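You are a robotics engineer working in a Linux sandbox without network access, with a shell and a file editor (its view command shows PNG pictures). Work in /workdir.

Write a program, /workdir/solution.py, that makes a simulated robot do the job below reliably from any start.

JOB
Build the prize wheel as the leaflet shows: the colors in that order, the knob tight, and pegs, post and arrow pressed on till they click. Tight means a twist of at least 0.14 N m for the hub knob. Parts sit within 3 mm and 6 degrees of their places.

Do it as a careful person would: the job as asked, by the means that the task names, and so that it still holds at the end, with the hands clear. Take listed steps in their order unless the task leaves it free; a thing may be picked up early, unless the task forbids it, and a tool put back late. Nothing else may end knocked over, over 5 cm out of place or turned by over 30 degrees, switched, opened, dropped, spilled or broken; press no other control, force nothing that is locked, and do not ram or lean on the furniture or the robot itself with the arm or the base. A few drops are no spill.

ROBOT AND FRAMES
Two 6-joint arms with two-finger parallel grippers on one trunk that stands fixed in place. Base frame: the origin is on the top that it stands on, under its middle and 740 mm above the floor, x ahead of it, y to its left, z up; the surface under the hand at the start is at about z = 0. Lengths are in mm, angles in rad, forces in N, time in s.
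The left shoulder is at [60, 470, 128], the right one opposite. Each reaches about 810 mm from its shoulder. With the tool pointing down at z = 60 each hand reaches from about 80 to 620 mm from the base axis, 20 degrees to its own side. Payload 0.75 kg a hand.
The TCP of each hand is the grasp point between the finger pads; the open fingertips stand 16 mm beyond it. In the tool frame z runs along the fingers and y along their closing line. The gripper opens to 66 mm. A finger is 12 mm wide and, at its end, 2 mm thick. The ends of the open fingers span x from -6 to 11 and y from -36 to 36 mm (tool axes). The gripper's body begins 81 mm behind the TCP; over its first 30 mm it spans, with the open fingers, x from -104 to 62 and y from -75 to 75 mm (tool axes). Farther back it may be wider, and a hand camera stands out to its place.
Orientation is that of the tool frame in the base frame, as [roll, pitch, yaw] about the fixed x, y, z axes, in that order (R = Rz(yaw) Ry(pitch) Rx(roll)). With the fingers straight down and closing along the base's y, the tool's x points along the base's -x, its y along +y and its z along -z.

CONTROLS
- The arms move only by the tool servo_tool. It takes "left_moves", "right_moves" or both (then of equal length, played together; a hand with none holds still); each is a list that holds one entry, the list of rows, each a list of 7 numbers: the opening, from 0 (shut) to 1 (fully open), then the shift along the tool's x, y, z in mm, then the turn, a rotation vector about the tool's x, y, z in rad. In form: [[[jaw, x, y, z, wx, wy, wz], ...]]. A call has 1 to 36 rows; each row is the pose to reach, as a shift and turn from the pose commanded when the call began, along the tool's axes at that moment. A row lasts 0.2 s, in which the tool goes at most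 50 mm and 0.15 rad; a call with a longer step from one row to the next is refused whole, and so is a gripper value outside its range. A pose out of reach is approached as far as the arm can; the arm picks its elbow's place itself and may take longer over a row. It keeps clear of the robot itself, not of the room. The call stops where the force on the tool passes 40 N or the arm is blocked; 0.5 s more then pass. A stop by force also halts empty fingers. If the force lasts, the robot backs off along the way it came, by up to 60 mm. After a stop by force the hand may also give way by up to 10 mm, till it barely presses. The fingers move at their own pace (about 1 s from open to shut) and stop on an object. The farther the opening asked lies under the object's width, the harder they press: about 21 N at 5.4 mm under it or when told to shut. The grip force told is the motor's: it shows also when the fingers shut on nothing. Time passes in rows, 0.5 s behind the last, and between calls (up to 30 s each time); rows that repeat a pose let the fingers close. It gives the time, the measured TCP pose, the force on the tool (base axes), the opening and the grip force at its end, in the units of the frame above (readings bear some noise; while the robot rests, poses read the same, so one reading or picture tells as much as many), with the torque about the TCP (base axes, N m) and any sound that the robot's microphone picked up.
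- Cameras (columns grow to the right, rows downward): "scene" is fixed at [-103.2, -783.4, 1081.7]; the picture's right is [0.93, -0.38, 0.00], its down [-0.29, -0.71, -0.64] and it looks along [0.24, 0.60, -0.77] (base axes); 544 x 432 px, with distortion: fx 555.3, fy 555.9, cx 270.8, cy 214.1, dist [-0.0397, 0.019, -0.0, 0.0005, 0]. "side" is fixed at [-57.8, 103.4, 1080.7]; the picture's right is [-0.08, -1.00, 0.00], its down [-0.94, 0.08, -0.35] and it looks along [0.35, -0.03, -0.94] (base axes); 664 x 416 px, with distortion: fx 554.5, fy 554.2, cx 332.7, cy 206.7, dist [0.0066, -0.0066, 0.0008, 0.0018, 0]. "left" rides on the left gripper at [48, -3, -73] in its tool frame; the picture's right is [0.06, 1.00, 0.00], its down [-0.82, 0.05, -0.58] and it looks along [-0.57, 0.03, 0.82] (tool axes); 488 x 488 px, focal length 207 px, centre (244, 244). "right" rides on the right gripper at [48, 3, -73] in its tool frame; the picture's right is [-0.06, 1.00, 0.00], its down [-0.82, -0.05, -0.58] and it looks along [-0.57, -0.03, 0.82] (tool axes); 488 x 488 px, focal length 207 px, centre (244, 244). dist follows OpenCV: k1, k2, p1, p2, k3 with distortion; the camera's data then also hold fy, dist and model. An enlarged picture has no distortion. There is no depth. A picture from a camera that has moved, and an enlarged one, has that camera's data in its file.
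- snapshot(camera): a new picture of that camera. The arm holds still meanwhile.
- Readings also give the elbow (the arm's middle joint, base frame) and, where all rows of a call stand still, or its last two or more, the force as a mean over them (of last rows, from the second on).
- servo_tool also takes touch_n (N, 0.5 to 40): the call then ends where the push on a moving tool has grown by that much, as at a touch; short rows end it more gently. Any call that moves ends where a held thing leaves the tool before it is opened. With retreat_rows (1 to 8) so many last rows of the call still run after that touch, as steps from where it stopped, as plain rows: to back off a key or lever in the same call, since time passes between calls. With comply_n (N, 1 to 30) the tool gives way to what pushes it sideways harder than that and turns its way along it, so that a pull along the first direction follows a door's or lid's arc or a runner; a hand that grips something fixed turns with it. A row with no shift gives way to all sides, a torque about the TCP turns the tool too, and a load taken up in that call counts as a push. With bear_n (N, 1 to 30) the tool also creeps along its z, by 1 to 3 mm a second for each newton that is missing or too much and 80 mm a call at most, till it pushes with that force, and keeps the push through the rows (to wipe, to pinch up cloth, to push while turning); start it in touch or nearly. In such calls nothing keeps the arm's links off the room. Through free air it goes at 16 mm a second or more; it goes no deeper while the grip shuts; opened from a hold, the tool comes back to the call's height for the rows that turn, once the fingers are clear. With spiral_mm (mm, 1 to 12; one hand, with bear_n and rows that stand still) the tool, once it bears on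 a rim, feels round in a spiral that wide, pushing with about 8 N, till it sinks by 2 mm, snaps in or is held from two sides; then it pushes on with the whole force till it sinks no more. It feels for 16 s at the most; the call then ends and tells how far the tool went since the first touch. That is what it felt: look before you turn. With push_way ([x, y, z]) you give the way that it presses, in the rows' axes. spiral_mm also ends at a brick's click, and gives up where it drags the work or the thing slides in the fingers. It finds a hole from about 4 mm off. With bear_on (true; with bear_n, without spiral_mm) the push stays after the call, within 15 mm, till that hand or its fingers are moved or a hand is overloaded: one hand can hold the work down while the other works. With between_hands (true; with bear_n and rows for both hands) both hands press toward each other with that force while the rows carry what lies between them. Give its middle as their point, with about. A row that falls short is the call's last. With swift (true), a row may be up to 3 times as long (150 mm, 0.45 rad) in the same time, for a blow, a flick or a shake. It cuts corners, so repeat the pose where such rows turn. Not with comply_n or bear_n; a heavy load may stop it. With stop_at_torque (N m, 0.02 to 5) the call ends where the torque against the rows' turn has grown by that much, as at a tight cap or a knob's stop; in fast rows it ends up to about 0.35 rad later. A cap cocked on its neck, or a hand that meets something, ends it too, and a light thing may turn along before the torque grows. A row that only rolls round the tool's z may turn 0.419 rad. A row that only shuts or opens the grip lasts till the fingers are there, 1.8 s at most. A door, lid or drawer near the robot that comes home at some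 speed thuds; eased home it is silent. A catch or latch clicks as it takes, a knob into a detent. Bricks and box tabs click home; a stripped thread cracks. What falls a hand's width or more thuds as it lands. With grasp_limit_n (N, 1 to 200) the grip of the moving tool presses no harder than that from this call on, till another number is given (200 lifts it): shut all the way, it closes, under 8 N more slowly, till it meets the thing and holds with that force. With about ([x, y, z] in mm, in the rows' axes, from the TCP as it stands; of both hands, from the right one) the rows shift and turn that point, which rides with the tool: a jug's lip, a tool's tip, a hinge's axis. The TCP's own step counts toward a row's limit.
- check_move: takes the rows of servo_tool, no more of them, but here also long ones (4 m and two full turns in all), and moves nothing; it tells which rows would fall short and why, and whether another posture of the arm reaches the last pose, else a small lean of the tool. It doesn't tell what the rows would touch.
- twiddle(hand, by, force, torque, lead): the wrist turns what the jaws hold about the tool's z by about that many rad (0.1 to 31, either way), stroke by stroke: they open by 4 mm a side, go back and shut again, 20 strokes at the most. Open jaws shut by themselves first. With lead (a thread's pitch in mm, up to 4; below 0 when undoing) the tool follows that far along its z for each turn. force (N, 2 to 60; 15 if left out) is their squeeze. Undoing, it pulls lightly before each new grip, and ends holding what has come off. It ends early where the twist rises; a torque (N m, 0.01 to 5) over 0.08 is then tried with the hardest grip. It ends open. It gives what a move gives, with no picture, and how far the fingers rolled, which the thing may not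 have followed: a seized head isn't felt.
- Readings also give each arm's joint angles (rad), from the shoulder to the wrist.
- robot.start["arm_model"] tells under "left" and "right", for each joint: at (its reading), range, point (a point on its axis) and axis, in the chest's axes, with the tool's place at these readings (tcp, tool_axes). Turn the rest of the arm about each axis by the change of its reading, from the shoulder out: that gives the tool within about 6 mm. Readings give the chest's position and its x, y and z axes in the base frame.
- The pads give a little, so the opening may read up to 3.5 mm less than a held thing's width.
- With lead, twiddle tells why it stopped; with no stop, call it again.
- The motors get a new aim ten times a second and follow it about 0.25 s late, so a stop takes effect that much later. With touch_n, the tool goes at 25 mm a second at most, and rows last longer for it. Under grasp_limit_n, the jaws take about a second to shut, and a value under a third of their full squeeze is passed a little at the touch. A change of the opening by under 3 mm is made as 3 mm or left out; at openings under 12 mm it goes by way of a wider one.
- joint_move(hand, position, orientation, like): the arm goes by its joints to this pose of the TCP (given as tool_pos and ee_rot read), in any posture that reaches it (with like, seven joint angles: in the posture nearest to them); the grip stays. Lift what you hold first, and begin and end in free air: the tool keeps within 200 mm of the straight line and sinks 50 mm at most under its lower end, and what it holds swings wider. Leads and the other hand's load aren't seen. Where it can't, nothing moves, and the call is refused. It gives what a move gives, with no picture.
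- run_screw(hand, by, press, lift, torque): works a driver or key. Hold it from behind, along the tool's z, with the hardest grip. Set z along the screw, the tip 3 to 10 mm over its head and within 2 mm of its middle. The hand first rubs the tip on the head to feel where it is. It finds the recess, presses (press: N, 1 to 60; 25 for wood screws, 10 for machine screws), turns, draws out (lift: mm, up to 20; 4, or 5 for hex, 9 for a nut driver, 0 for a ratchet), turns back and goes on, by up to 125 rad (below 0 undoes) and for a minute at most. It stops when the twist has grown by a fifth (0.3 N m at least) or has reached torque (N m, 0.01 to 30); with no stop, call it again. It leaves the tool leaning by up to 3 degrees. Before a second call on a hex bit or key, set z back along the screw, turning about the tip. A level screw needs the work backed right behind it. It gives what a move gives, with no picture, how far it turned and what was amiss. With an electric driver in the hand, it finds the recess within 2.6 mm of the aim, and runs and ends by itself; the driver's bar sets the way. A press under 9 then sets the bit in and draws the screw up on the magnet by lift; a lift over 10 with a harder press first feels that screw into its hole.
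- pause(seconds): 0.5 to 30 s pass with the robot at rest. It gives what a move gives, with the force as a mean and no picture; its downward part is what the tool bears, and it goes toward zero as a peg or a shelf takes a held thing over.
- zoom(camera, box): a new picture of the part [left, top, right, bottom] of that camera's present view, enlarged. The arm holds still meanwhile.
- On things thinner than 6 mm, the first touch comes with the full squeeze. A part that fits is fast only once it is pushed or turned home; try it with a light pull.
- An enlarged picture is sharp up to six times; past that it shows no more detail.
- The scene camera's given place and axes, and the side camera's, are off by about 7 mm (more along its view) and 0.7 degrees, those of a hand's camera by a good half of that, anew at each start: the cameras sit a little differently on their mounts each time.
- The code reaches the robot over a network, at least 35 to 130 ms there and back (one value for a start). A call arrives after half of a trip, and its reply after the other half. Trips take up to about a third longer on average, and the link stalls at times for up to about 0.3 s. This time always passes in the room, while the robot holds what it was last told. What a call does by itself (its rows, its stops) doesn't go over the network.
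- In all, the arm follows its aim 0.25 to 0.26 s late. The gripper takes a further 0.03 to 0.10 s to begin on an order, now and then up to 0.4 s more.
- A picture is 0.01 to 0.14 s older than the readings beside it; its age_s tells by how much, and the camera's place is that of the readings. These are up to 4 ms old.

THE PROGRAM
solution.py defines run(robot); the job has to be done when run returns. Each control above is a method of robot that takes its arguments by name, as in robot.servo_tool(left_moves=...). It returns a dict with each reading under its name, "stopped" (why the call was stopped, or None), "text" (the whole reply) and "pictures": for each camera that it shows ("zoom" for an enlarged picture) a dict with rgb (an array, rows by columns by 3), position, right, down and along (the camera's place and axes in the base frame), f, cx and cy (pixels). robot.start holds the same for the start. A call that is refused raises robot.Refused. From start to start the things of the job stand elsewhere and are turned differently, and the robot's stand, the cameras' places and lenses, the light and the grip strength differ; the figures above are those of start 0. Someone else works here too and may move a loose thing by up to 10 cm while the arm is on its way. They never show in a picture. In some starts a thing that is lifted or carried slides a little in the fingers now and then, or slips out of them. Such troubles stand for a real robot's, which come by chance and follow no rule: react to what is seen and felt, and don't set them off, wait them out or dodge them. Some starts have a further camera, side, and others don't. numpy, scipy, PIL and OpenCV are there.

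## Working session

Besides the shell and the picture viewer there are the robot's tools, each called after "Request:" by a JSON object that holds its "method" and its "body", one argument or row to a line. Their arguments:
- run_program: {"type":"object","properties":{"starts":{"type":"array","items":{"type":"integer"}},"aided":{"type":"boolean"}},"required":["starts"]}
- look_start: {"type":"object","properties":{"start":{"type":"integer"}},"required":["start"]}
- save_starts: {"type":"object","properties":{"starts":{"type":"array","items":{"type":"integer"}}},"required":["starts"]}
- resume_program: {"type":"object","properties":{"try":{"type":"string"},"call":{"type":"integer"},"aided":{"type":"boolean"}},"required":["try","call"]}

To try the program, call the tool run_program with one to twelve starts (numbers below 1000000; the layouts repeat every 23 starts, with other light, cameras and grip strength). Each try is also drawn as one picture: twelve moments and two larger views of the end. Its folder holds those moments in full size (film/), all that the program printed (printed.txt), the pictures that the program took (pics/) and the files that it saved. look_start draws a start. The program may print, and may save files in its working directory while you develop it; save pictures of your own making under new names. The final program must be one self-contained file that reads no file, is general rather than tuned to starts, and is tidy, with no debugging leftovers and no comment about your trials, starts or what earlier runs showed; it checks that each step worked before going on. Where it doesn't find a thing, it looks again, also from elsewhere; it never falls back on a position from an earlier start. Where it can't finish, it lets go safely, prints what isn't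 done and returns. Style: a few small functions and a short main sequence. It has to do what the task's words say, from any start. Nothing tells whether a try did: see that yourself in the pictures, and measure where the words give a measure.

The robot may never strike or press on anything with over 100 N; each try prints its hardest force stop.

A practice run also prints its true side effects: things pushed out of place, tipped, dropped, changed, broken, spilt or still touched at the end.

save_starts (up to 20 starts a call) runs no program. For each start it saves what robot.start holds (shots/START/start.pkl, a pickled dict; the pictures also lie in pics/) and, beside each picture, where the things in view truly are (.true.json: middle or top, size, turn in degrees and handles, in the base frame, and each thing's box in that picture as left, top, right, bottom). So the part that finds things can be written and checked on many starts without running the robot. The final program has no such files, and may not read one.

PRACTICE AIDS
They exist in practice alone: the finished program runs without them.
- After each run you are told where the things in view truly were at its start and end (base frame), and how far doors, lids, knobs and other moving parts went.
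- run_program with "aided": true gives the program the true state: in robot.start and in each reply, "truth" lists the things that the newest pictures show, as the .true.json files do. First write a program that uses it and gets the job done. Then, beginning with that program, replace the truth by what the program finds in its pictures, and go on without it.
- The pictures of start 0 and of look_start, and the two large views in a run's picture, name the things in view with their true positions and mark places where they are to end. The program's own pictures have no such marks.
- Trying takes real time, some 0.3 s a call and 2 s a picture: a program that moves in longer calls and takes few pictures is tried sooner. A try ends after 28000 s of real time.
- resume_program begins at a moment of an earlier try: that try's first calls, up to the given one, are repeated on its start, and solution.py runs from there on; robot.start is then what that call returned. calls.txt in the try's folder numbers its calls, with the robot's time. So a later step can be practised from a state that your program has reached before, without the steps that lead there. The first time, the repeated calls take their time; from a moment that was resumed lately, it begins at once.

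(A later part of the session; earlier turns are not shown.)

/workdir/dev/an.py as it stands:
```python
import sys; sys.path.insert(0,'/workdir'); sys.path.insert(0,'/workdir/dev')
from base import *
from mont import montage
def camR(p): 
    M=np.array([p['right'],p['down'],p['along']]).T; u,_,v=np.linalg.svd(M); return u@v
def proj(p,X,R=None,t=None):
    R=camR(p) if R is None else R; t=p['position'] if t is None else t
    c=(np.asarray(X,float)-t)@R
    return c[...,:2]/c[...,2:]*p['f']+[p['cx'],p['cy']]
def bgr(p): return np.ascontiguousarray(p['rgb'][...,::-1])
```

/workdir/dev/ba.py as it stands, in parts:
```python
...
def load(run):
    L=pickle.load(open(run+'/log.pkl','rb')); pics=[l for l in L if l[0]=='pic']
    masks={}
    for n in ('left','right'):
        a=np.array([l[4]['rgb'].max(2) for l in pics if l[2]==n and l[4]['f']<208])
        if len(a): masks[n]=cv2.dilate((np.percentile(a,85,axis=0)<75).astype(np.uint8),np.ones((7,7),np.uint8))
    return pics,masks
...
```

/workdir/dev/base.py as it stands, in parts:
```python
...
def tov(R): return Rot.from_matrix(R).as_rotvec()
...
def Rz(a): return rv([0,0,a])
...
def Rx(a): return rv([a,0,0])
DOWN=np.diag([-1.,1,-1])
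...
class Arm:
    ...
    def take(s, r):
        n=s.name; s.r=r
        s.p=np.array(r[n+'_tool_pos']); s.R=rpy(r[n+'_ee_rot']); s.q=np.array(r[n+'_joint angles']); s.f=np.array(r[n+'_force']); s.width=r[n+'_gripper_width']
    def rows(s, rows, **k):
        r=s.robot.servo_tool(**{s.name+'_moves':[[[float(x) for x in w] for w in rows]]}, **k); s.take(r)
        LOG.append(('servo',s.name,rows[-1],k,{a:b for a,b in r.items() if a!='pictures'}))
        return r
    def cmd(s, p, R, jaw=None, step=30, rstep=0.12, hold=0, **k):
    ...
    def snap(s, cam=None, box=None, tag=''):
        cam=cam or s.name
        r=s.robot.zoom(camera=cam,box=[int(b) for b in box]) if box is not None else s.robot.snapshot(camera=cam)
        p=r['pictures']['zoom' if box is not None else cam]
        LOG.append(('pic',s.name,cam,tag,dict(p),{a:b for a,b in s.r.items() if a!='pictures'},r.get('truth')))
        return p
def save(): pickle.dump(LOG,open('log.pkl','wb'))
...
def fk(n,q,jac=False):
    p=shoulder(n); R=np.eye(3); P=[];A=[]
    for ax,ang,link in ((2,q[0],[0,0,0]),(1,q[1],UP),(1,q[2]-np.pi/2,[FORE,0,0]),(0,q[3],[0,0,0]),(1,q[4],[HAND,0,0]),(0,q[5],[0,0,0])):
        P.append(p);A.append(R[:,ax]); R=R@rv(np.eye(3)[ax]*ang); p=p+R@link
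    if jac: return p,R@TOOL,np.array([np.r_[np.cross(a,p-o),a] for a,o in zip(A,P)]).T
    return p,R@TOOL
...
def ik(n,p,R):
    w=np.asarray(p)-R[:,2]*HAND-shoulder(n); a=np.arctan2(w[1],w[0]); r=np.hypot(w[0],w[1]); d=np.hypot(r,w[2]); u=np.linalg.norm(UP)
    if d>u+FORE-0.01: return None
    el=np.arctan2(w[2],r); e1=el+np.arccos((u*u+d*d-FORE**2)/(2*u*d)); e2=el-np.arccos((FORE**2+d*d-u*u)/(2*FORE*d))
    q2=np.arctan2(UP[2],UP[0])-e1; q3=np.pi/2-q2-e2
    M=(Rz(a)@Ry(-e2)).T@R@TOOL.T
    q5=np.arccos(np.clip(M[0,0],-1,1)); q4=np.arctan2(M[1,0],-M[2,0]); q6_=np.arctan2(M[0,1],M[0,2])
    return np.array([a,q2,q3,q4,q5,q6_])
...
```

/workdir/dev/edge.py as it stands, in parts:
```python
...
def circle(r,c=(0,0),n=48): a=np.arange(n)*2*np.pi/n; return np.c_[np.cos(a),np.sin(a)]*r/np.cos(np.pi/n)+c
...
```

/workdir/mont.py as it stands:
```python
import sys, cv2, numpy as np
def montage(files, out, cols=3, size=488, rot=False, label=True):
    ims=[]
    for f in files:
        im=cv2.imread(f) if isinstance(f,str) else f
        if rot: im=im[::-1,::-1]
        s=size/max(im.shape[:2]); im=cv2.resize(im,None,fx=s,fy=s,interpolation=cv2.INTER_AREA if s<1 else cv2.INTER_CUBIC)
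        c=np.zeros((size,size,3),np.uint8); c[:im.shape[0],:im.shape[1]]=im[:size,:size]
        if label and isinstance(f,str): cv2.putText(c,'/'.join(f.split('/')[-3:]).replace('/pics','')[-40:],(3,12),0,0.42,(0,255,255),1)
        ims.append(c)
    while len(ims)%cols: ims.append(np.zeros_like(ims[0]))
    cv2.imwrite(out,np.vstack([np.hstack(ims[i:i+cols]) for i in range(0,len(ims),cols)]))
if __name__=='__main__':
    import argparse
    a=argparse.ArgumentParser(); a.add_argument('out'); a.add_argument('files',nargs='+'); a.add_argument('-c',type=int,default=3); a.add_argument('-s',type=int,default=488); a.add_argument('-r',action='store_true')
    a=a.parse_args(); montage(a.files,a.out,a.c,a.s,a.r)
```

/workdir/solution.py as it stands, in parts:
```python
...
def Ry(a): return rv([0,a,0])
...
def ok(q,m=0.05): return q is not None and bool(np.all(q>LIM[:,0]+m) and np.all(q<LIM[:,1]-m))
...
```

Request:
{"method": "run_program", "body": {
  "starts": [0]
}}

```text
start 0: the program ran to its end; ended at 152 s after 185 calls; force stops 0; side effects: none; picture: runs/005_start0/film.png
truly, at the start (base frame, mm): wheel base middle [324.0, 51.0, 37.0], turned -95.0 degrees; thrust bearing middle [53.0, 115.0, 6.0], turned -16.0 degrees; prize wheel disc middle [381.0, 354.0, 15.0], turned -94.0 degrees; red wedge middle [137.0, -272.0, 7.0], turned 130.0 degrees; blue wedge middle [369.0, -173.0, 7.0], turned 117.0 degrees; yellow wedge middle [282.0, -290.0, 7.0], turned 101.0 degrees; purple wedge middle [434.0, -289.0, 7.0], turned -62.0 degrees; orange wedge middle [476.0, -113.0, 7.0], turned -95.0 degrees; green wedge middle [130.0, -76.0, 7.0], turned 77.0 degrees; wheel peg middle [195.0, 186.0, 7.0], turned 112.0 degrees; wheel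 peg middle [123.0, 103.0, 7.0], turned 83.0 degrees; wheel peg middle [486.0, -13.0, 7.0], turned 56.0 degrees; wheel peg middle [366.0, 213.0, 7.0], turned 80.0 degrees; wheel peg middle [520.0, 87.0, 7.0], turned -51.0 degrees; wheel peg middle [491.0, 35.0, 7.0], turned 142.0 degrees; hub knob middle [117.0, 287.0, 11.0], turned -166.0 degrees
truly, at the end (base frame, mm): wheel base middle [324.0, 51.0, 37.0], turned -95.0 degrees; thrust bearing middle [53.0, 115.0, 6.0], turned -16.0 degrees; prize wheel disc middle [381.0, 354.0, 15.0], turned -94.0 degrees; red wedge middle [137.0, -272.0, 7.0], turned 130.0 degrees; blue wedge middle [369.0, -173.0, 7.0], turned 117.0 degrees; yellow wedge middle [282.0, -290.0, 7.0], turned 101.0 degrees; purple wedge middle [434.0, -289.0, 7.0], turned -62.0 degrees; orange wedge middle [476.0, -113.0, 7.0], turned -95.0 degrees; green wedge middle [130.0, -76.0, 7.0], turned 77.0 degrees; wheel peg middle [195.0, 186.0, 7.0], turned 112.0 degrees; wheel peg middle [123.0, 103.0, 7.0], turned 83.0 degrees; wheel peg middle [486.0, -13.0, 7.0], turned 56.0 degrees; wheel peg middle [366.0, 213.0, 7.0], turned 80.0 degrees; wheel peg middle [520.0, 87.0, 7.0], turned -51.0 degrees; wheel peg middle [491.0, 35.0, 7.0], turned 142.0 degrees; hub knob middle [117.0, 287.0, 11.0], turned -166.0 degrees
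4.6 [-1.   4.9 -6.3] clock: 4.6
left_tool_pos: [299.0, 44.9, 123.7]
left_ee_rot: [3.14, -0.024, 2.091]
left_force: [-9.4, 16.6, -3.0]
left_moment: [0.28, 0.16, 0.03]
left_gripper_width: 66.0
left_grip_force: 0.0
left_join
[-0.6  3.6 -6.4]
[-0.5  3.2 -6.3]
[-0.3  2.8 -6.2]
104.0 [-0.9 -0.9 -6.1] clock: 104.0
left_tool_pos: [259.1, 299.1, 123.9]
left_ee_rot: [3.14, -0.028, 2.435]
left_force: [8.8, -8.8, 2.2]
left_moment: [0.17, 0.23, -0.02]
left_gripper_width: 66.0
left_grip_force: 0.2
left_jo
[-1.1  0.  -6.5]
[-1.2  0.2 -6.6]
[-1.3  0.4 -6.7]
```

```bash
cd /workdir; cat >> dev/an.py <<'EOF'
COL=[(0,0,255),(0,160,0),(255,0,0),(0,160,200),(200,0,200),(120,120,0),(0,0,0)]
def plot(series,title='',size=450,xl=None,yl=None,dots=True):
    im=np.full((size,size,3),255,np.uint8)
    xs=np.concatenate([s[0] for s in series]); ys=np.concatenate([s[1] for s in series])
    xl=xl or (xs.min(),xs.max()+1e-9); yl=yl or (ys.min(),ys.max()+1e-9)
    f=lambda x,y:np.int32(np.c_[30+(np.array(x)-xl[0])/(xl[1]-xl[0])*(size-40),size-20-(np.array(y)-yl[0])/(yl[1]-yl[0])*(size-40)])
    for a,lim in ((0,xl),(1,yl)):
        st=10**np.floor(np.log10((lim[1]-lim[0])/2.5)); st*=1 if (lim[1]-lim[0])/st<12 else 2
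        for v in np.arange(np.ceil(lim[0]/st)*st,lim[1],st):
            P=f([v,v],yl) if a==0 else f(xl,[v,v]); cv2.polylines(im,[P],False,(150,150,150) if abs(v)<1e-9 else (225,225,225))
            cv2.putText(im,'%g'%round(v,4),(P[0][0]-8,size-5) if a==0 else (0,P[0][1]+4),0,0.35,(0,0,0))
    for k,s in enumerate(series):
        P=f(*s[:2]); cv2.polylines(im,[P],False,COL[k%7],1,cv2.LINE_AA)
        if dots:
            for u in P: cv2.circle(im,tuple(u),2,COL[k%7],-1)
    cv2.putText(im,title,(35,14),0,0.45,(0,0,0)); return im
EOF
python3 - <<'EOF'
import sys; sys.path.insert(0,'dev')
from an import *
o=pickle.load(open('runs/005_start0/steps.pkl','rb'))
montage([plot([(v[:,k[1]]*1000,v[:,6+k[1]]*1000)],str(k)) for k,v in o.items()],'tmp/a.png',4,450)
EOF
```

```text
(no output)
```

View /workdir/tmp/a.png

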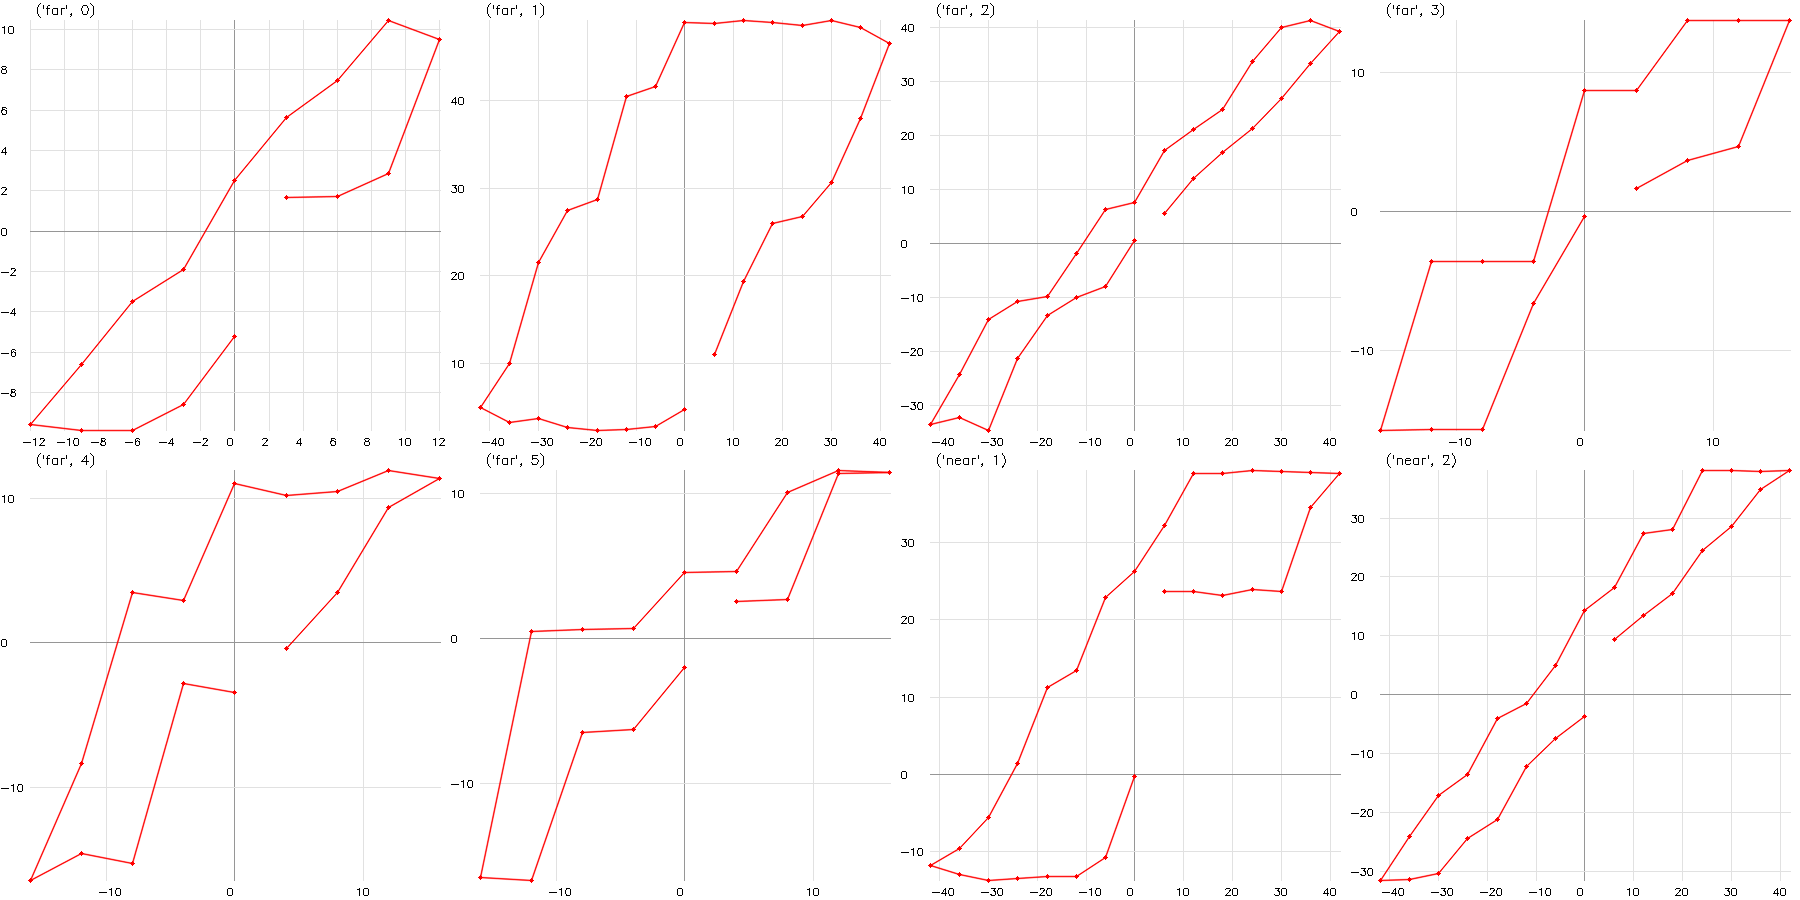

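```bash
cd /workdir; cat > dev/e4.py <<'EOF'
def jm(A,p,R0):
    r=A.robot.joint_move(hand=A.name,position=[float(x) for x in p],orientation=list(Rot.from_matrix(R0).as_euler('xyz'))); A.take(r); A.cp,A.cR=np.array(p,float),R0
def short(r): return ' | '.join(l for l in r['text'].split('\n') if not l.startswith(('right','chest','left_elbow','left_joint','left joints')))
def run(robot):
    L,R=Arm(robot,'left'),Arm(robot,'right')
    print(robot.check_move(left_moves=[[[1,0,0,10,0,0,0]]])['text'])
    print(robot.check_move(left_moves=[[[1,0,0,10,0,0,0],[1,-900,0,10,0,0,0]]])['text'])
    R.cmd([300,-420,280],DOWN)
    p0=np.array([200.,20,70]); R0=Rz(np.arctan2(p0[1]-470,p0[0]-60))@DOWN
    jm(L,p0+[0,0,60],R0)
    rad=-R0[:,0]; tan=R0[:,1]
    def err(): e=L.p-p0; return np.array([e@rad,e@tan,e[2]])
    for mode in ('plain','slow','dither'):
        for k in range(6):
            sh=(rad+tan)*0.5*k
            L.cmd(p0+[0,0,25]+sh,R0)
            if mode=='dither':
                q=ik('left',L.cp,L.cR); rows=[]
                for i,a in enumerate([1,-.8,.6,-.45,.3,-.2,.1,0]):
                    p,Rr=fk('left',q+a*np.array([.008,0,0,.02,0,.02])); rows.append([1,*(L.cR.T@(p-L.cp)),*tov(L.cR.T@Rr)])
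                L.rows(rows)
            L.cmd(p0+sh,R0,step=5 if mode!='slow' else 2); e1=err(); L.cmd(L.cp,R0); print(mode,k*.5,e1,err())
    L.cmd(p0,R0)
    r=L.cmd(p0-[0,0,80],R0,step=5,touch_n=5); print(short(r))
    r=L.rows([[1,0,0,0,0,0,0]]*3); print(short(r))
    r=L.rows([[1,0,0,0,0,0,0]]*5,bear_n=10); print(short(r))
    r=L.rows([[1,0,0,0,0,0,0]]*3); print(short(r))
    r=L.rows([[1,0,0,-20,0,0,0],[1,0,0,-40,0,0,0]]); print(short(r))
    jm(L,[260,200,200],Rz(-0.9)@DOWN)
    for jaw in (1,0.5,0.2,0):
        L.cmd(L.cp,L.cR,jaw=jaw,hold=3); L.snap(); L.snap(box=[164,150,324,310]); print(L.width)
    L.cmd([300,130,220],DOWN,jaw=1)
    jm(R,[330,-130,230],Rx(1.1)@Rz(np.pi/2)@DOWN); R.snap()
    L.cmd([300,130,220],Rz(-np.pi/2)@DOWN); R.snap(); R.snap(box=[150,50,350,250])
    L.cmd([300,130,220],DOWN,jaw=0.3); R.snap(box=[150,50,350,250])
    save()
EOF
cat dev/base.py dev/e4.py > solution.py
```

```text
(no output)
```

Request:
{"method": "run_program", "body": {
  "starts": [0],
  "aided": true
}}

```text
start 0: the program ran to its end; ended at 112 s after 91 calls; force stops 0; side effects: none; picture: runs/006_start0/film.png
truly, at the start (base frame, mm): wheel base middle [324.0, 51.0, 37.0], turned -95.0 degrees; thrust bearing middle [53.0, 115.0, 6.0], turned -16.0 degrees; prize wheel disc middle [381.0, 354.0, 15.0], turned -94.0 degrees; red wedge middle [137.0, -272.0, 7.0], turned 130.0 degrees; blue wedge middle [369.0, -173.0, 7.0], turned 117.0 degrees; yellow wedge middle [282.0, -290.0, 7.0], turned 101.0 degrees; purple wedge middle [434.0, -289.0, 7.0], turned -62.0 degrees; orange wedge middle [476.0, -113.0, 7.0], turned -95.0 degrees; green wedge middle [130.0, -76.0, 7.0], turned 77.0 degrees; wheel peg middle [195.0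, 186.0, 7.0], turned 112.0 degrees; wheel peg middle [123.0, 103.0, 7.0], turned 83.0 degrees; wheel peg middle [486.0, -13.0, 7.0], turned 56.0 degrees; wheel peg middle [366.0, 213.0, 7.0], turned 80.0 degrees; wheel peg middle [520.0, 87.0, 7.0], turned -51.0 degrees; wheel peg middle [491.0, 35.0, 7.0], turned 142.0 degrees; hub knob middle [117.0, 287.0, 11.0], turned -166.0 degrees
truly, at the end (base frame, mm): wheel base middle [324.0, 51.0, 37.0], turned -95.0 degrees; thrust bearing middle [53.0, 115.0, 6.0], turned -16.0 degrees; prize wheel disc middle [381.0, 354.0, 15.0], turned -94.0 degrees; red wedge middle [137.0, -272.0, 7.0], turned 130.0 degrees; blue wedge middle [369.0, -173.0, 7.0], turned 117.0 degrees; yellow wedge middle [282.0, -290.0, 7.0], turned 101.0 degrees; purple wedge middle [434.0, -289.0, 7.0], turned -62.0 degrees; green wedge middle [130.0, -76.0, 7.0], turned 77.0 degrees; wheel peg middle [195.0, 186.0, 7.0], turned 112.0 degrees; wheel peg middle [123.0, 103.0, 7.0], turned 83.0 degrees; wheel peg middle [486.0, -13.0, 7.0], turned 56.0 degrees; wheel peg middle [366.0, 213.0, 7.0], turned 80.0 degrees; wheel peg middle [520.0, 87.0, 7.0], turned -51.0 degrees; wheel peg middle [491.0, 35.0, 7.0], turned 142.0 degrees; hub knob middle [117.0, 287.0, 11.0], turned -166.0 degrees; pointer post middle [176.0, 380.0, 31.0], turned -66.0 degrees
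every row is in reach
left hand would fall short: row 2 (row 2: joint 5 at its end (1 is at the shoulder); short by 712.0 mm and 0.0 rad; no clear posture reaches the last pose from here)
plain 0.0 [-1.31  0.83 -1.9 ] [-1.44  0.76 -2.3 ]
plain 0.5 [-0.14  0.57 -2.  ] [-0.33  0.63 -2.4 ]
plain 1.0 [ 0.71  0.93 -0.8 ] [ 0.27  0.86 -2.4 ]
plain 1.5 [ 1.    0.84 -1.4 ] [ 1.16  0.69 -2.  ]
plain 2.0 [ 1.78  1.33 -1.4 ] [ 1.59  1.39 -1.8 ]
plain 2.5 [ 1.57  2.02 -2.  ] [ 1.35  1.99 -2.5 ]
slow 0.0 [-1.49  1.61 -5.3 ] [-1.61  1.55 -5.5 ]
slow 0.5 [-0.85  1.31 -4.6 ] [-1.07  1.28 -4.8 ]
slow 1.0 [-0.66  1.25 -3.9 ] [-0.88  1.22 -4.1 ]
slow 1.5 [ 0.22  1.4  -3.1 ] [ 0.    1.36 -3.6 ]
slow 2.0 [ 1.26  2.02 -1.8 ] [ 1.16  2.05 -2.1 ]
slow 2.5 [ 1.95  2.22 -2.2 ] [ 1.85  2.25 -2.5 ]
dither 0.0 [-0.52  0.69 -4.4 ] [-0.84  1.   -5.2 ]
dither 0.5 [-0.56  0.91 -3.9 ] [-0.68  0.84 -4.2 ]
dither 1.0 [-0.16  1.83 -3.5 ] [-0.48  1.82 -3.9 ]
dither 1.5 [ 0.41  1.65 -3.1 ] [ 0.19  1.62 -3.5 ]
dither 2.0 [ 2.19  2.99 -1.7 ] [ 1.99  3.04 -2.2 ]
dither 2.5 [ 1.42  3.54 -2.3 ] [ 1.42  3.54 -2.8 ]
clock: 87.5 | left_tool_pos: [199.5, 19.7, 15.5] | left_ee_rot: [3.14, 0.0, 1.873] | left_force: [-1.2, 1.6, -2.2] | left_moment: [-0.33, -0.07, 0.01] | left_gripper_width: 65.7 | left_grip_force: 0.2 | stopped in row 13 (left hand): the force on the tool changed by as much as was asked; the commanded pose now lies on the row's line, as far along as the tool got
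clock: 88.6 | left_tool_pos: [199.5, 19.9, 15.6] | left_ee_rot: [3.14, 0.0, 1.873] | left_force: [-0.5, 1.8, -1.4] | left_mean force: [-0.69, 2.05, -1.83] | left_moment: [-0.32, -0.02, 0.06] | left_gripper_width: 66.0 | left_grip_force: 0.0
clock: 90.2 | left_tool_pos: [199.4, 18.0, 14.5] | left_ee_rot: [3.14, 0.012, 1.892] | left_force: [-2.2, 0.1, 16.2] | left_mean force: [-1.08, -1.88, 9.99] | left_moment: [0.4, -0.54, 0.34] | left_gripper_width: 65.4 | left_grip_force: 0.0
clock: 91.3 | left_tool_pos: [199.3, 17.9, 14.4] | left_ee_rot: [3.14, 0.014, 1.892] | left_force: [-2.1, 0.9, 15.1] | left_mean force: [-2.69, 0.68, 16.01] | left_moment: [0.4, -0.47, 0.33] | left_gripper_width: 65.4 | left_grip_force: 0.1
clock: 92.3 | left_tool_pos: [197.6, 23.7, 26.0] | left_ee_rot: [3.138, -0.03, 1.874] | left_force: [-1.0, 1.2, -8.3] | left_moment: [-0.29, -0.01, 0.14] | left_gripper_width: 66.0 | left_grip_force: 0.1
66.0
33.0
12.9
0.0
```

```bash
cd /workdir; head -24 runs/006_start0/printed.txt; ls runs/006_start0/pics/*.png
```

```text
every row is in reach
left hand would fall short: row 2 (row 2: joint 5 at its end (1 is at the shoulder); short by 712.0 mm and 0.0 rad; no clear posture reaches the last pose from here)
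plain 0.0 [-1.31  0.83 -1.9 ] [-1.44  0.76 -2.3 ]
plain 0.5 [-0.14  0.57 -2.  ] [-0.33  0.63 -2.4 ]
plain 1.0 [ 0.71  0.93 -0.8 ] [ 0.27  0.86 -2.4 ]
plain 1.5 [ 1.    0.84 -1.4 ] [ 1.16  0.69 -2.  ]
plain 2.0 [ 1.78  1.33 -1.4 ] [ 1.59  1.39 -1.8 ]
plain 2.5 [ 1.57  2.02 -2.  ] [ 1.35  1.99 -2.5 ]
slow 0.0 [-1.49  1.61 -5.3 ] [-1.61  1.55 -5.5 ]
slow 0.5 [-0.85  1.31 -4.6 ] [-1.07  1.28 -4.8 ]
slow 1.0 [-0.66  1.25 -3.9 ] [-0.88  1.22 -4.1 ]
slow 1.5 [ 0.22  1.4  -3.1 ] [ 0.    1.36 -3.6 ]
slow 2.0 [ 1.26  2.02 -1.8 ] [ 1.16  2.05 -2.1 ]
slow 2.5 [ 1.95  2.22 -2.2 ] [ 1.85  2.25 -2.5 ]
dither 0.0 [-0.52  0.69 -4.4 ] [-0.84  1.   -5.2 ]
dither 0.5 [-0.56  0.91 -3.9 ] [-0.68  0.84 -4.2 ]
dither 1.0 [-0.16  1.83 -3.5 ] [-0.48  1.82 -3.9 ]
dither 1.5 [ 0.41  1.65 -3.1 ] [ 0.19  1.62 -3.5 ]
dither 2.0 [ 2.19  2.99 -1.7 ] [ 1.99  3.04 -2.2 ]
dither 2.5 [ 1.42  3.54 -2.3 ] [ 1.42  3.54 -2.8 ]
clock: 87.5 | left_tool_pos: [199.5, 19.7, 15.5] | left_ee_rot: [3.14, 0.0, 1.873] | left_force: [-1.2, 1.6, -2.2] | left_moment: [-0.33, -0.07, 0.01] | left_gripper_width: 65.7 | left_grip_force: 0.2 | stopped in row 13 (left hand): the force on the tool changed by as much as was asked; the commanded pose now lies on the row's line, as far along as the tool got
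clock: 88.6 | left_tool_pos: [199.5, 19.9, 15.6] | left_ee_rot: [3.14, 0.0, 1.873] | left_force: [-0.5, 1.8, -1.4] | left_mean force: [-0.69, 2.05, -1.83] | left_moment: [-0.32, -0.02, 0.06] | left_gripper_width: 66.0 | left_grip_force: 0.0
clock: 90.2 | left_tool_pos: [199.4, 18.0, 14.5] | left_ee_rot: [3.14, 0.012, 1.892] | left_force: [-2.2, 0.1, 16.2] | left_mean force: [-1.08, -1.88, 9.99] | left_moment: [0.4, -0.54, 0.34] | left_gripper_width: 65.4 | left_grip_force: 0.0
clock: 91.3 | left_tool_pos: [199.3, 17.9, 14.4] | left_ee_rot: [3.14, 0.014, 1.892] | left_force: [-2.1, 0.9, 15.1] | left_mean force: [-2.69, 0.68, 16.01] | left_moment: [0.4, -0.47, 0.33] | left_gripper_width: 65.4 | left_grip_force: 0.1
runs/006_start0/pics/000_left.png
runs/006_start0/pics/000_right.png
runs/006_start0/pics/000_scene.png
runs/006_start0/pics/000_side.png
runs/006_start0/pics/089_left.png
runs/006_start0/pics/090_zoom.png
runs/006_start0/pics/093_left.png
runs/006_start0/pics/094_zoom.png
runs/006_start0/pics/096_left.png
runs/006_start0/pics/097_zoom.png
runs/006_start0/pics/100_left.png
runs/006_start0/pics/101_zoom.png
runs/006_start0/pics/104_right.png
runs/006_start0/pics/107_right.png
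runs/006_start0/pics/108_zoom.png
runs/006_start0/pics/110_zoom.png
```

```bash
cd /workdir; P=runs/006_start0/pics; python3 mont.py tmp/a.png $P/090_zoom.png $P/094_zoom.png $P/097_zoom.png $P/101_zoom.png $P/096_left.png $P/104_right.png $P/107_right.png $P/108_zoom.png -c 4 -s 488; python3 - <<'EOF'
import cv2,numpy as np
im=cv2.imread('/workdir/tmp/a.png'); cv2.imwrite('/workdir/tmp/a.png',(255*(im/255.)**0.6).astype(np.uint8))
EOF
```

```text
(no output)
```

View /workdir/tmp/a.png

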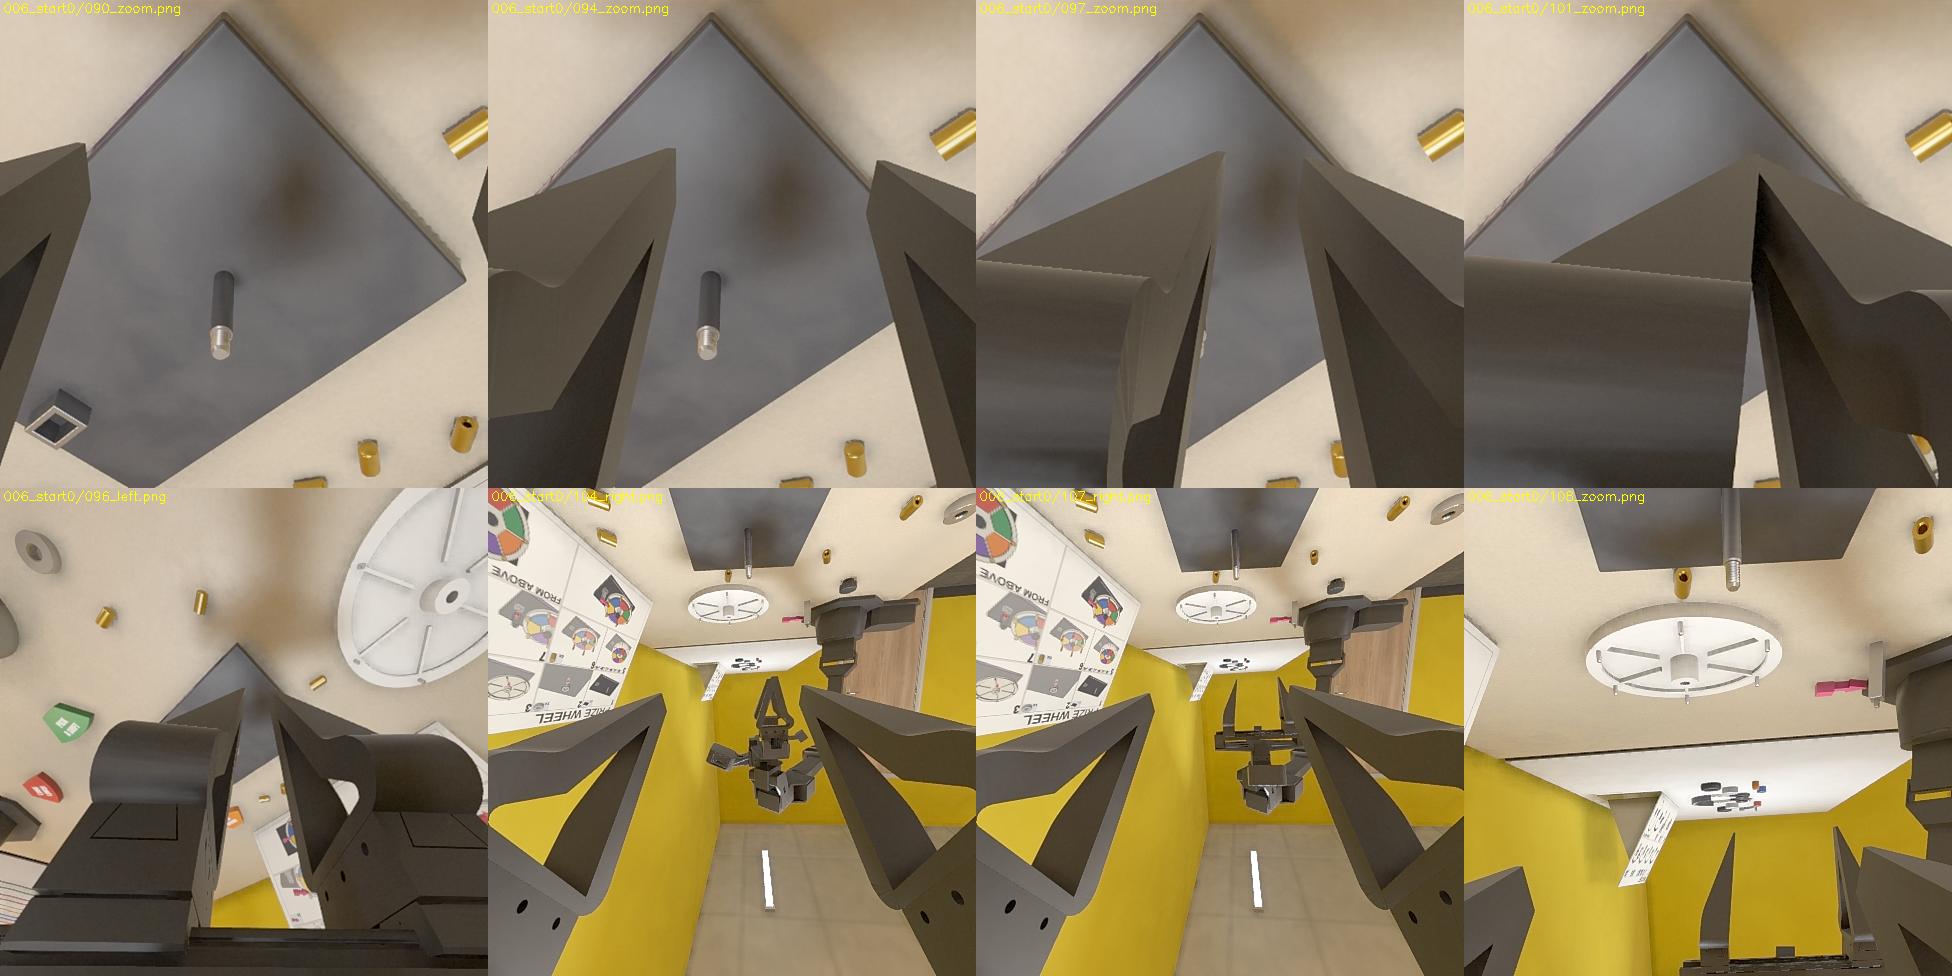

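```bash
cd /workdir; mkdir -p src
cat > src/a_geo.py <<'EOF'
"""Builds the prize wheel: bearing, disc, knob, wedges, pegs, post and arrow, in the leaflet's order."""
import itertools

import cv2
import numpy as np
from scipy import ndimage, optimize
from scipy.spatial.transform import Rotation

# ---------------------------------------------------------------- poses (4 x 4 matrices, mm and rad)

X, Y, Z = np.eye(3)


class Trouble(Exception):
    """A step did not work out."""


def pose(place=(0, 0, 0), turn=(0, 0, 0)):
    out = np.eye(4)
    out[:3, :3] = cv2.Rodrigues(np.array(turn, float))[0]
    out[:3, 3] = place
    return out


def inv(t):
    return np.linalg.inv(t)


def turn_of(t):
    return Rotation.from_matrix(t[:3, :3]).as_rotvec()


def yaw_of(t):
    return np.arctan2(t[1, 0], t[0, 0])


def flat(x, y, yaw=0.0, z=0.0):
    return pose((x, y, z), Z * yaw)


def apply(t, points):
    return np.asarray(points, float) @ t[:3, :3].T + t[:3, 3]


def nudge(t, step):
    """The pose shifted by step[:3] and turned by step[3:] about its own origin, in base axes."""
    out = pose(turn=step[3:]) @ t
    out[:3, 3] = t[:3, 3] + step[:3]
    return out


def gap(a, b):
    """The step that nudges pose a to pose b."""
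    return np.r_[b[:3, 3] - a[:3, 3], turn_of(b @ inv(a))]


def raised(t, height):
    return pose(Z * height) @ t


def wrap(angle, period=2 * np.pi):
    return (angle + period / 2) % period - period / 2


def norm(v):
    return np.linalg.norm(v, axis=-1)


# ---------------------------------------------------------------- the arm's kinematics

SIDE = {"left": 1, "right": -1}
UPPER, FORE, HAND = np.array([60.0, 0, 300]), 300.0, 199.7
LIMITS = np.array([[-3.05, -1.81, 0.03, -3.05, -1.83, -3.05], [3.05, 1.22, 3.10, 3.05, 2.19, 3.05]])
FLANGE = pose(turn=Y * np.pi / 2)
DOWN = pose(turn=Y * np.pi)
CAMERA = {"left": pose((47.7, -2.9, -72.6), (-0.4903, -0.4619, 1.4598)),
          "right": pose((47.7, 2.9, -72.6), (-0.4697, -0.4979, 1.5746))}


def shoulder(name):
    return np.array([60.0, 470 * SIDE[name], 128])


def forward(name, q):
    t = pose(shoulder(name), Z * q[0]) @ pose(turn=Y * q[1]) @ pose(UPPER, Y * (q[2] - np.pi / 2))
    return t @ pose(X * FORE, X * q[3]) @ pose(turn=Y * q[4]) @ pose(X * HAND, X * q[5]) @ FLANGE


def backward(name, t):
    """The joint angles, elbow up, that give this tool pose; None out of reach."""
    wrist = t[:3, 3] - t[:3, 2] * HAND - shoulder(name)
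    span, upper = norm(wrist), norm(UPPER)
    if not 20 < span < upper + FORE - 0.01:
        return None
    heading, rise = np.arctan2(wrist[1], wrist[0]), np.arcsin(wrist[2] / span)
    first = rise + np.arccos((upper ** 2 + span ** 2 - FORE ** 2) / (2 * upper * span))
    second = rise - np.arccos((FORE ** 2 + span ** 2 - upper ** 2) / (2 * FORE * span))
    lean = np.arctan2(UPPER[2], UPPER[0]) - first
    m = (pose(turn=Z * heading) @ pose(turn=-Y * second)).T @ t @ FLANGE.T
    return np.array([heading, lean, np.pi / 2 - lean - second, np.arctan2(m[1, 0], -m[2, 0]),
                     np.arccos(np.clip(m[0, 0], -1, 1)), np.arctan2(m[0, 1], m[0, 2])])
EOF
cat > src/c_fit.py <<'EOF'


# ---------------------------------------------------------------- pictures, and fitting shapes to their edges

class View:
    """A picture with its camera's pose and, for a hand camera, the mask of the hand's own fingers."""

    def __init__(self, picture):
        self.rgb = picture["rgb"]
        self.smooth = cv2.GaussianBlur(np.sqrt(self.rgb.astype(np.float32) + 8) * 20, (0, 0), 0.7)
        self.focal, self.centre = picture["f"], np.array([picture["cx"], picture["cy"]])
        axes = np.array([picture["right"], picture["down"], picture["along"]]).T
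        self.camera = pose(picture["position"], Rotation.from_matrix(axes).as_rotvec())
        self.free = np.ones(self.rgb.shape[:2], np.uint8)

    @property
    def eye(self):
        return self.camera[:3, 3]

    def pixel(self, points):
        local = apply(inv(self.camera), points)
        return local[..., :2] / np.maximum(local[..., 2:], 1e-3) * self.focal + self.centre

    def on_level(self, pixels, height):
        """The points at this height that the pixels show."""
        rays = np.insert((np.asarray(pixels, float) - self.centre) / self.focal, 2, 1, -1) @ self.camera[:3, :3].T
        return self.eye + rays * ((height - self.eye[2]) / np.minimum(rays[..., 2:], -1e-3))

    def sees(self, points):
        return self.sample(self.free, self.pixel(points)[None], cv2.BORDER_CONSTANT)[0] > 0

    def sample(self, image, pixels, border=cv2.BORDER_REPLICATE):
        grid = np.clip(pixels - 0.5, -1e4, 1e4).astype(np.float32)
        return cv2.remap(image, grid[..., 0], grid[..., 1], cv2.INTER_LINEAR, borderMode=border)

    def cover(self, points, margin=2):
        """Masks out a convex thing."""
        hull = cv2.convexHull(np.clip(self.pixel(points), -2e4, 2e4).astype(np.int32))
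        cv2.fillConvexPoly(self.free, hull, 0)
        cv2.polylines(self.free, [hull], True, 0, 2 * margin)

    def edges_near(self, pixels, normals, reach):
        """The offsets along the normals, and the strengths, of the three strongest edges within reach."""
        steps = np.arange(-reach - 1.5, reach + 1.6, 0.5)
        line = pixels[:, None] + normals[:, None] * steps[:, None]
        along = normals[:, None, ::-1] * [1, -1]
        profile = sum(self.sample(self.smooth, line + along * k) for k in (-2.4, -1.2, 0, 1.2, 2.4)) / 5
        slope = norm(profile[:, 2:] - profile[:, :-2])
        peaks = np.where((slope[:, 1:-1] >= slope[:, :-2]) & (slope[:, 1:-1] > slope[:, 2:]), slope[:, 1:-1], 0)
        best, rows = np.argsort(-peaks, 1)[:, :3], np.arange(len(pixels))[:, None]
        before, top, after = (slope[rows, best + k] for k in range(3))
        return steps[best + 2] + 0.25 * (before - after) / np.minimum(before - 2 * top + after, -1e-6), peaks[rows, best]


def visible_edges(view, shape, where, others=()):
    """Points on the edges of a shape that the view shows, and their directions, in the shape's frame."""
    eye = apply(inv(where), view.eye)
    step = max(0.7, 5 * norm(eye) / view.focal)
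    points, ways = (np.concatenate(a) for a in zip(*(prism.edges(eye, step) for prism in shape)))
    seen = view.sees(apply(where, points))
    for solid, place in [(shape, where), *others]:
        for prism in solid:
            if prism.hides and seen.any():
                seen[seen] = ~prism.blocks(apply(inv(place), view.eye), apply(inv(place) @ where, points[seen]))
    return points[seen], ways[seen]


class Fit:
    """A fitted pose, the information on it, and the number and share of edge points that support it."""

    def __init__(self, where, info, count, share):
        self.pose, self.info, self.count, self.share = where, info, count, share


def fit(views, shape, guess, slack, reach, others=(), start=None):
    """Moves a shape from its guessed pose till its edges lie on the views' edges.

    slack: how far it may be off, as standard deviations of a nudge; reach: how far to seek edges, in mm."""
    where, prior = guess if start is None else start, np.diag(1 / np.square(slack))
    info, count, total = np.zeros((6, 6)), 0, 0
    for shrink in (1, 0.6, 0.35, 0.2, 0.1, 0):
        found = []
        for view in views:
            points, ways = visible_edges(view, shape, where, others)
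            if len(points):
                width = max(2.0, shrink * reach * view.focal / norm(where[:3, 3] - view.eye))
                pixels = view.pixel(apply(where, points))
                normals = (view.pixel(apply(where, points + ways * 0.1)) - pixels)[:, ::-1] * [1, -1]
                normals /= norm(normals)[:, None] + 1e-9
                found.append((view, points, pixels, normals, width, *view.edges_near(pixels, normals, width)))
        for _ in range(4):
            info, pull, count, total = np.zeros((6, 6)), np.zeros(6), 0, 0
            for view, points, pixels, normals, width, offsets, strengths in found:
                world = apply(where, points)
                local = apply(inv(view.camera), world)
                misses = offsets - ((view.pixel(world) - pixels) * normals).sum(1)[:, None]
                weights = np.clip(strengths / 6 - 0.3, 0, 1) * np.sqrt(strengths / (strengths[:, :1] + 1e-6))
                weights = weights / (1 + (misses / max(0.7, width / 3)) ** 2) ** 2
                pick = np.arange(len(points)), weights.argmax(1)
                slope = np.c_[normals, -(normals * local[:, :2]).sum(1) / local[:, 2]] * view.focal / local[:, 2:]
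                slope = slope @ view.camera[:3, :3].T
                jacobian = np.c_[slope, np.cross(world - where[:3, 3], slope)]
                weight = weights[pick] / max(0.7, width / 3) ** 2
                info += jacobian.T @ (jacobian * weight[:, None])
                pull += jacobian.T @ (weight * misses[pick])
                count += ((abs(misses) < 1.2) & (strengths > 3)).any(1).sum()
                total += len(points)
            where = nudge(where, np.linalg.solve(info + prior, pull + prior @ gap(where, guess)))
    return Fit(where, info, count, count / max(total, 1))
EOF
cat > src/b_shapes.py <<'EOF'


# ---------------------------------------------------------------- the shapes of the parts

class Prism:
    """A convex outline drawn up from one height to another. A hole shows only its mouth."""

    def __init__(self, outline, low, high, hole=False, hides=True, foot=True):
        self.corners, self.low, self.high = np.array(outline, float), low, high
        self.hole, self.hides, self.foot = hole, hides and not hole, foot
        sides = np.roll(self.corners, -1, 0) - self.corners
        self.lengths = norm(sides)
        self.ways = sides / self.lengths[:, None]
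        self.normals = self.ways[:, ::-1] * [1, -1]
        self.sharp = (self.ways * np.roll(self.ways, 1, 0)).sum(1) < 0.8

    @property
    def points(self):
        return np.concatenate([np.insert(self.corners, 2, z, 1) for z in (self.low, self.high)])

    def edges(self, eye, step):
        facing = ((eye[:2] - self.corners) * self.normals).sum(1) > 0
        ends = np.r_[0, np.cumsum(self.lengths)]
        count = max(12, int(ends[-1] / step))
        run = (np.arange(count) + 0.5) * ends[-1] / count
        side = np.searchsorted(ends, run) - 1
        rim = self.corners[side] + self.ways[side] * (run - ends[side])[:, None]
        wall = facing[side] & (not self.hole)
        top, bottom = wall | (eye[2] > self.high), (wall & self.foot) | (eye[2] < self.low)
        points = [np.insert(rim[top], 2, self.high, 1), np.insert(rim[bottom], 2, self.low, 1)]
        ways = [np.insert(self.ways[side][shown], 2, 0, 1) for shown in (top, bottom)]
        count = 0 if self.hole else int((self.high - self.low) / step)
        heights = self.low + (np.arange(count) + 0.5) * (self.high - self.low) / max(count, 1)
        for corner in self.corners[(facing != np.roll(facing, 1)) | (facing & self.sharp)]:
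            points.append(np.c_[np.tile(corner, (count, 1)), heights])
            ways.append(np.tile(Z, (count, 1)))
        return np.concatenate(points), np.concatenate(ways)

    def depths(self, points):
        """How far the points lie outside each face."""
        return np.c_[points[:, :2] @ self.normals.T - (self.normals * self.corners).sum(1),
                     points[:, 2] - self.high, self.low - points[:, 2]]

    def blocks(self, eye, points):
        near = self.depths(points) + 0.25
        change = self.depths(eye[None]) + 0.25 - near
        crossing = -near / np.where(abs(change) < 1e-9, 1e-9, change)
        return np.where(change < 0, crossing, 0).max(1).clip(0) < np.where(change >= 0, crossing, 1).min(1).clip(None, 1)


def ring(radius, count, phase=0.0):
    angles = phase + np.arange(count) * 2 * np.pi / count
    return np.c_[np.cos(angles), np.sin(angles)] * radius


def circle(radius, centre=(0, 0)):
    return ring(radius, 96 if radius > 50 else 40) + centre


def box(length, width, centre=(0, 0)):
    return np.array([[1, -1], [1, 1], [-1, 1], [-1, -1]]) * [length / 2, width / 2] + centre
EOF
cat > dev/e5.py <<'EOF'
def safe(n,p,Rm,zmin=70):
    q=ik(n,p,Rm)
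    if not ok(q,0.25) or q[2]<0.35 or q[4]<0.3: return False
    pts=np.array([[x,y,z] for x in(-135,65) for y in(-80,80) for z in (-81,-160)]+[[0,0,16]])@Rm.T+p
    return pts[:,2].min()>zmin and np.all(pts[:,0]<535+0.4*pts[:,2]) and np.all((pts[:,0]>90)|(abs(pts[:,1])>120)) and np.all(np.hypot(pts[:,0]-60,abs(pts[:,1])-470)>100)
def look_pose(n,target,dist,yaw,tilt,roll=0,up=0.45):
    Rm=Rz(yaw)@DOWN@Ry(tilt)@Rx(roll)
    d=Rm@Ry(up)@np.array([-0.574,0,0.819])
    return np.array(target,float)-d*dist-Rm@np.array([48,0,-73.]),Rm
def jgo(A,p,Rm):
    q0=ik(A.name,A.cp,A.cR); q1=ik(A.name,p,Rm); n=int(np.ceil(max(abs(q1-q0).max()/0.09,3)))
    P=[fk(A.name,q0+(q1-q0)*i/n) for i in range(1,n+1)]
    P=[(a+[0,0,40*np.sin(np.pi*(i+1)/n)*(ik(A.name,a+[0,0,45],b) is not None)],b) for i,(a,b) in enumerate(P)]+[P[-1]]*4
    for k in range(0,len(P),36):
        c=P[k:k+36]; A.rows([[A.jaw,*(A.cR.T@(a-A.cp)),*tov(A.cR.T@b)] for a,b in c]); A.cp,A.cR=c[-1]
def zoom_at(A,p,X,size):
    M=np.array([p['right'],p['down'],p['along']]); c=M@(np.array(X)-p['position']); u=c[:2]/c[2]*207+244; h=max(41,size/c[2]*207/2)
    u=np.clip(u,h,488-h); return A.snap(box=[u[0]-h,u[1]-h,u[0]+h,u[1]+h],tag='zoom')
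def run(robot):
    L,R=Arm(robot,'left'),Arm(robot,'right')
    T={t['name']:np.array(t['centre']) for t in robot.start['truth']}
    print(T)
    rng=np.random.default_rng(1)
    R.cmd([300,-420,280],DOWN)
    b=T['wheel base']
    jobs=[('base',b*[1,1,0],260,0)]*8+[('axle',b+[0,37,10],170,90)]*2+[('disc',T['prize wheel disc'],240,0)]*2+[('hub',T['prize wheel disc'],150,110)]*2+[('stud',T['prize wheel disc']+[-60,-70,0],150,90)]*2+[('bearing',T['thrust bearing'],160,70)]*3+[('knob',T['hub knob'],160,70)]*3
    jobs+=[('post',POST,180,100)]*3+[('arrow',ARROW,170,110)]*3+[('peg',PEG,150,50)]*3
    for A,jobs in ((L,jobs),(R,[('base',b*[1,1,0],260,0)]*6+[('socket',b+[0,-100,-10],160,70)]*3+[('wedge',T['orange wedge'],160,120)]*2)):
        for i,(nm,c,dist,size) in enumerate(jobs):
            for k in range(4000):
                p,Rm=look_pose(A.name,c,dist*rng.uniform(.95,1.1+k/3000),rng.uniform(-3.14,3.14),[0,-0.6,0.3,-0.3][(i+k//1500)%4],rng.choice([0,0.3,-0.3]),0.35)
                if safe(A.name,p,Rm): break
            else: print('no',nm); continue
            jgo(A,p,Rm)
            pic=A.snap(tag=nm)
            if size: zoom_at(A,pic,c,size)
        jgo(A,np.array([300,420*SIDE[A.name],280.]),DOWN)
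    for A in (L,R):
        for jaw in (1,0.6,0.3,0):
            A.cmd(A.cp,A.cR,jaw=jaw,hold=3); A.snap(tag='finger'); A.snap(box=[144,140,344,340],tag='fingerzoom')
    save()
EOF
python3 - <<'EOF'
import sys; sys.path.insert(0,'dev')
from an import *
st=pickle.load(open('shots/4/start.pkl','rb')); p=st['pictures']['scene']
for u,z in (((153*544/600,122*544/600),31),((245*544/600,123*544/600),7)):
    r=camR(p)@np.r_[(np.array(u)-[p['cx'],p['cy']])/p['f'],1]; print(p['position']+r*(z-p['position'][2])/r[2])
EOF
```

```text
[236.65 332.82  31.  ]
[405.59 260.74   7.  ]
```

```bash
cd /workdir; (cat dev/base.py; echo "POST=np.array([236,333,35]); ARROW=np.array([405,261,7]); PEG=np.array([235,223,7])"; cat dev/e5.py) > solution.py
```

```text
(no output)
```

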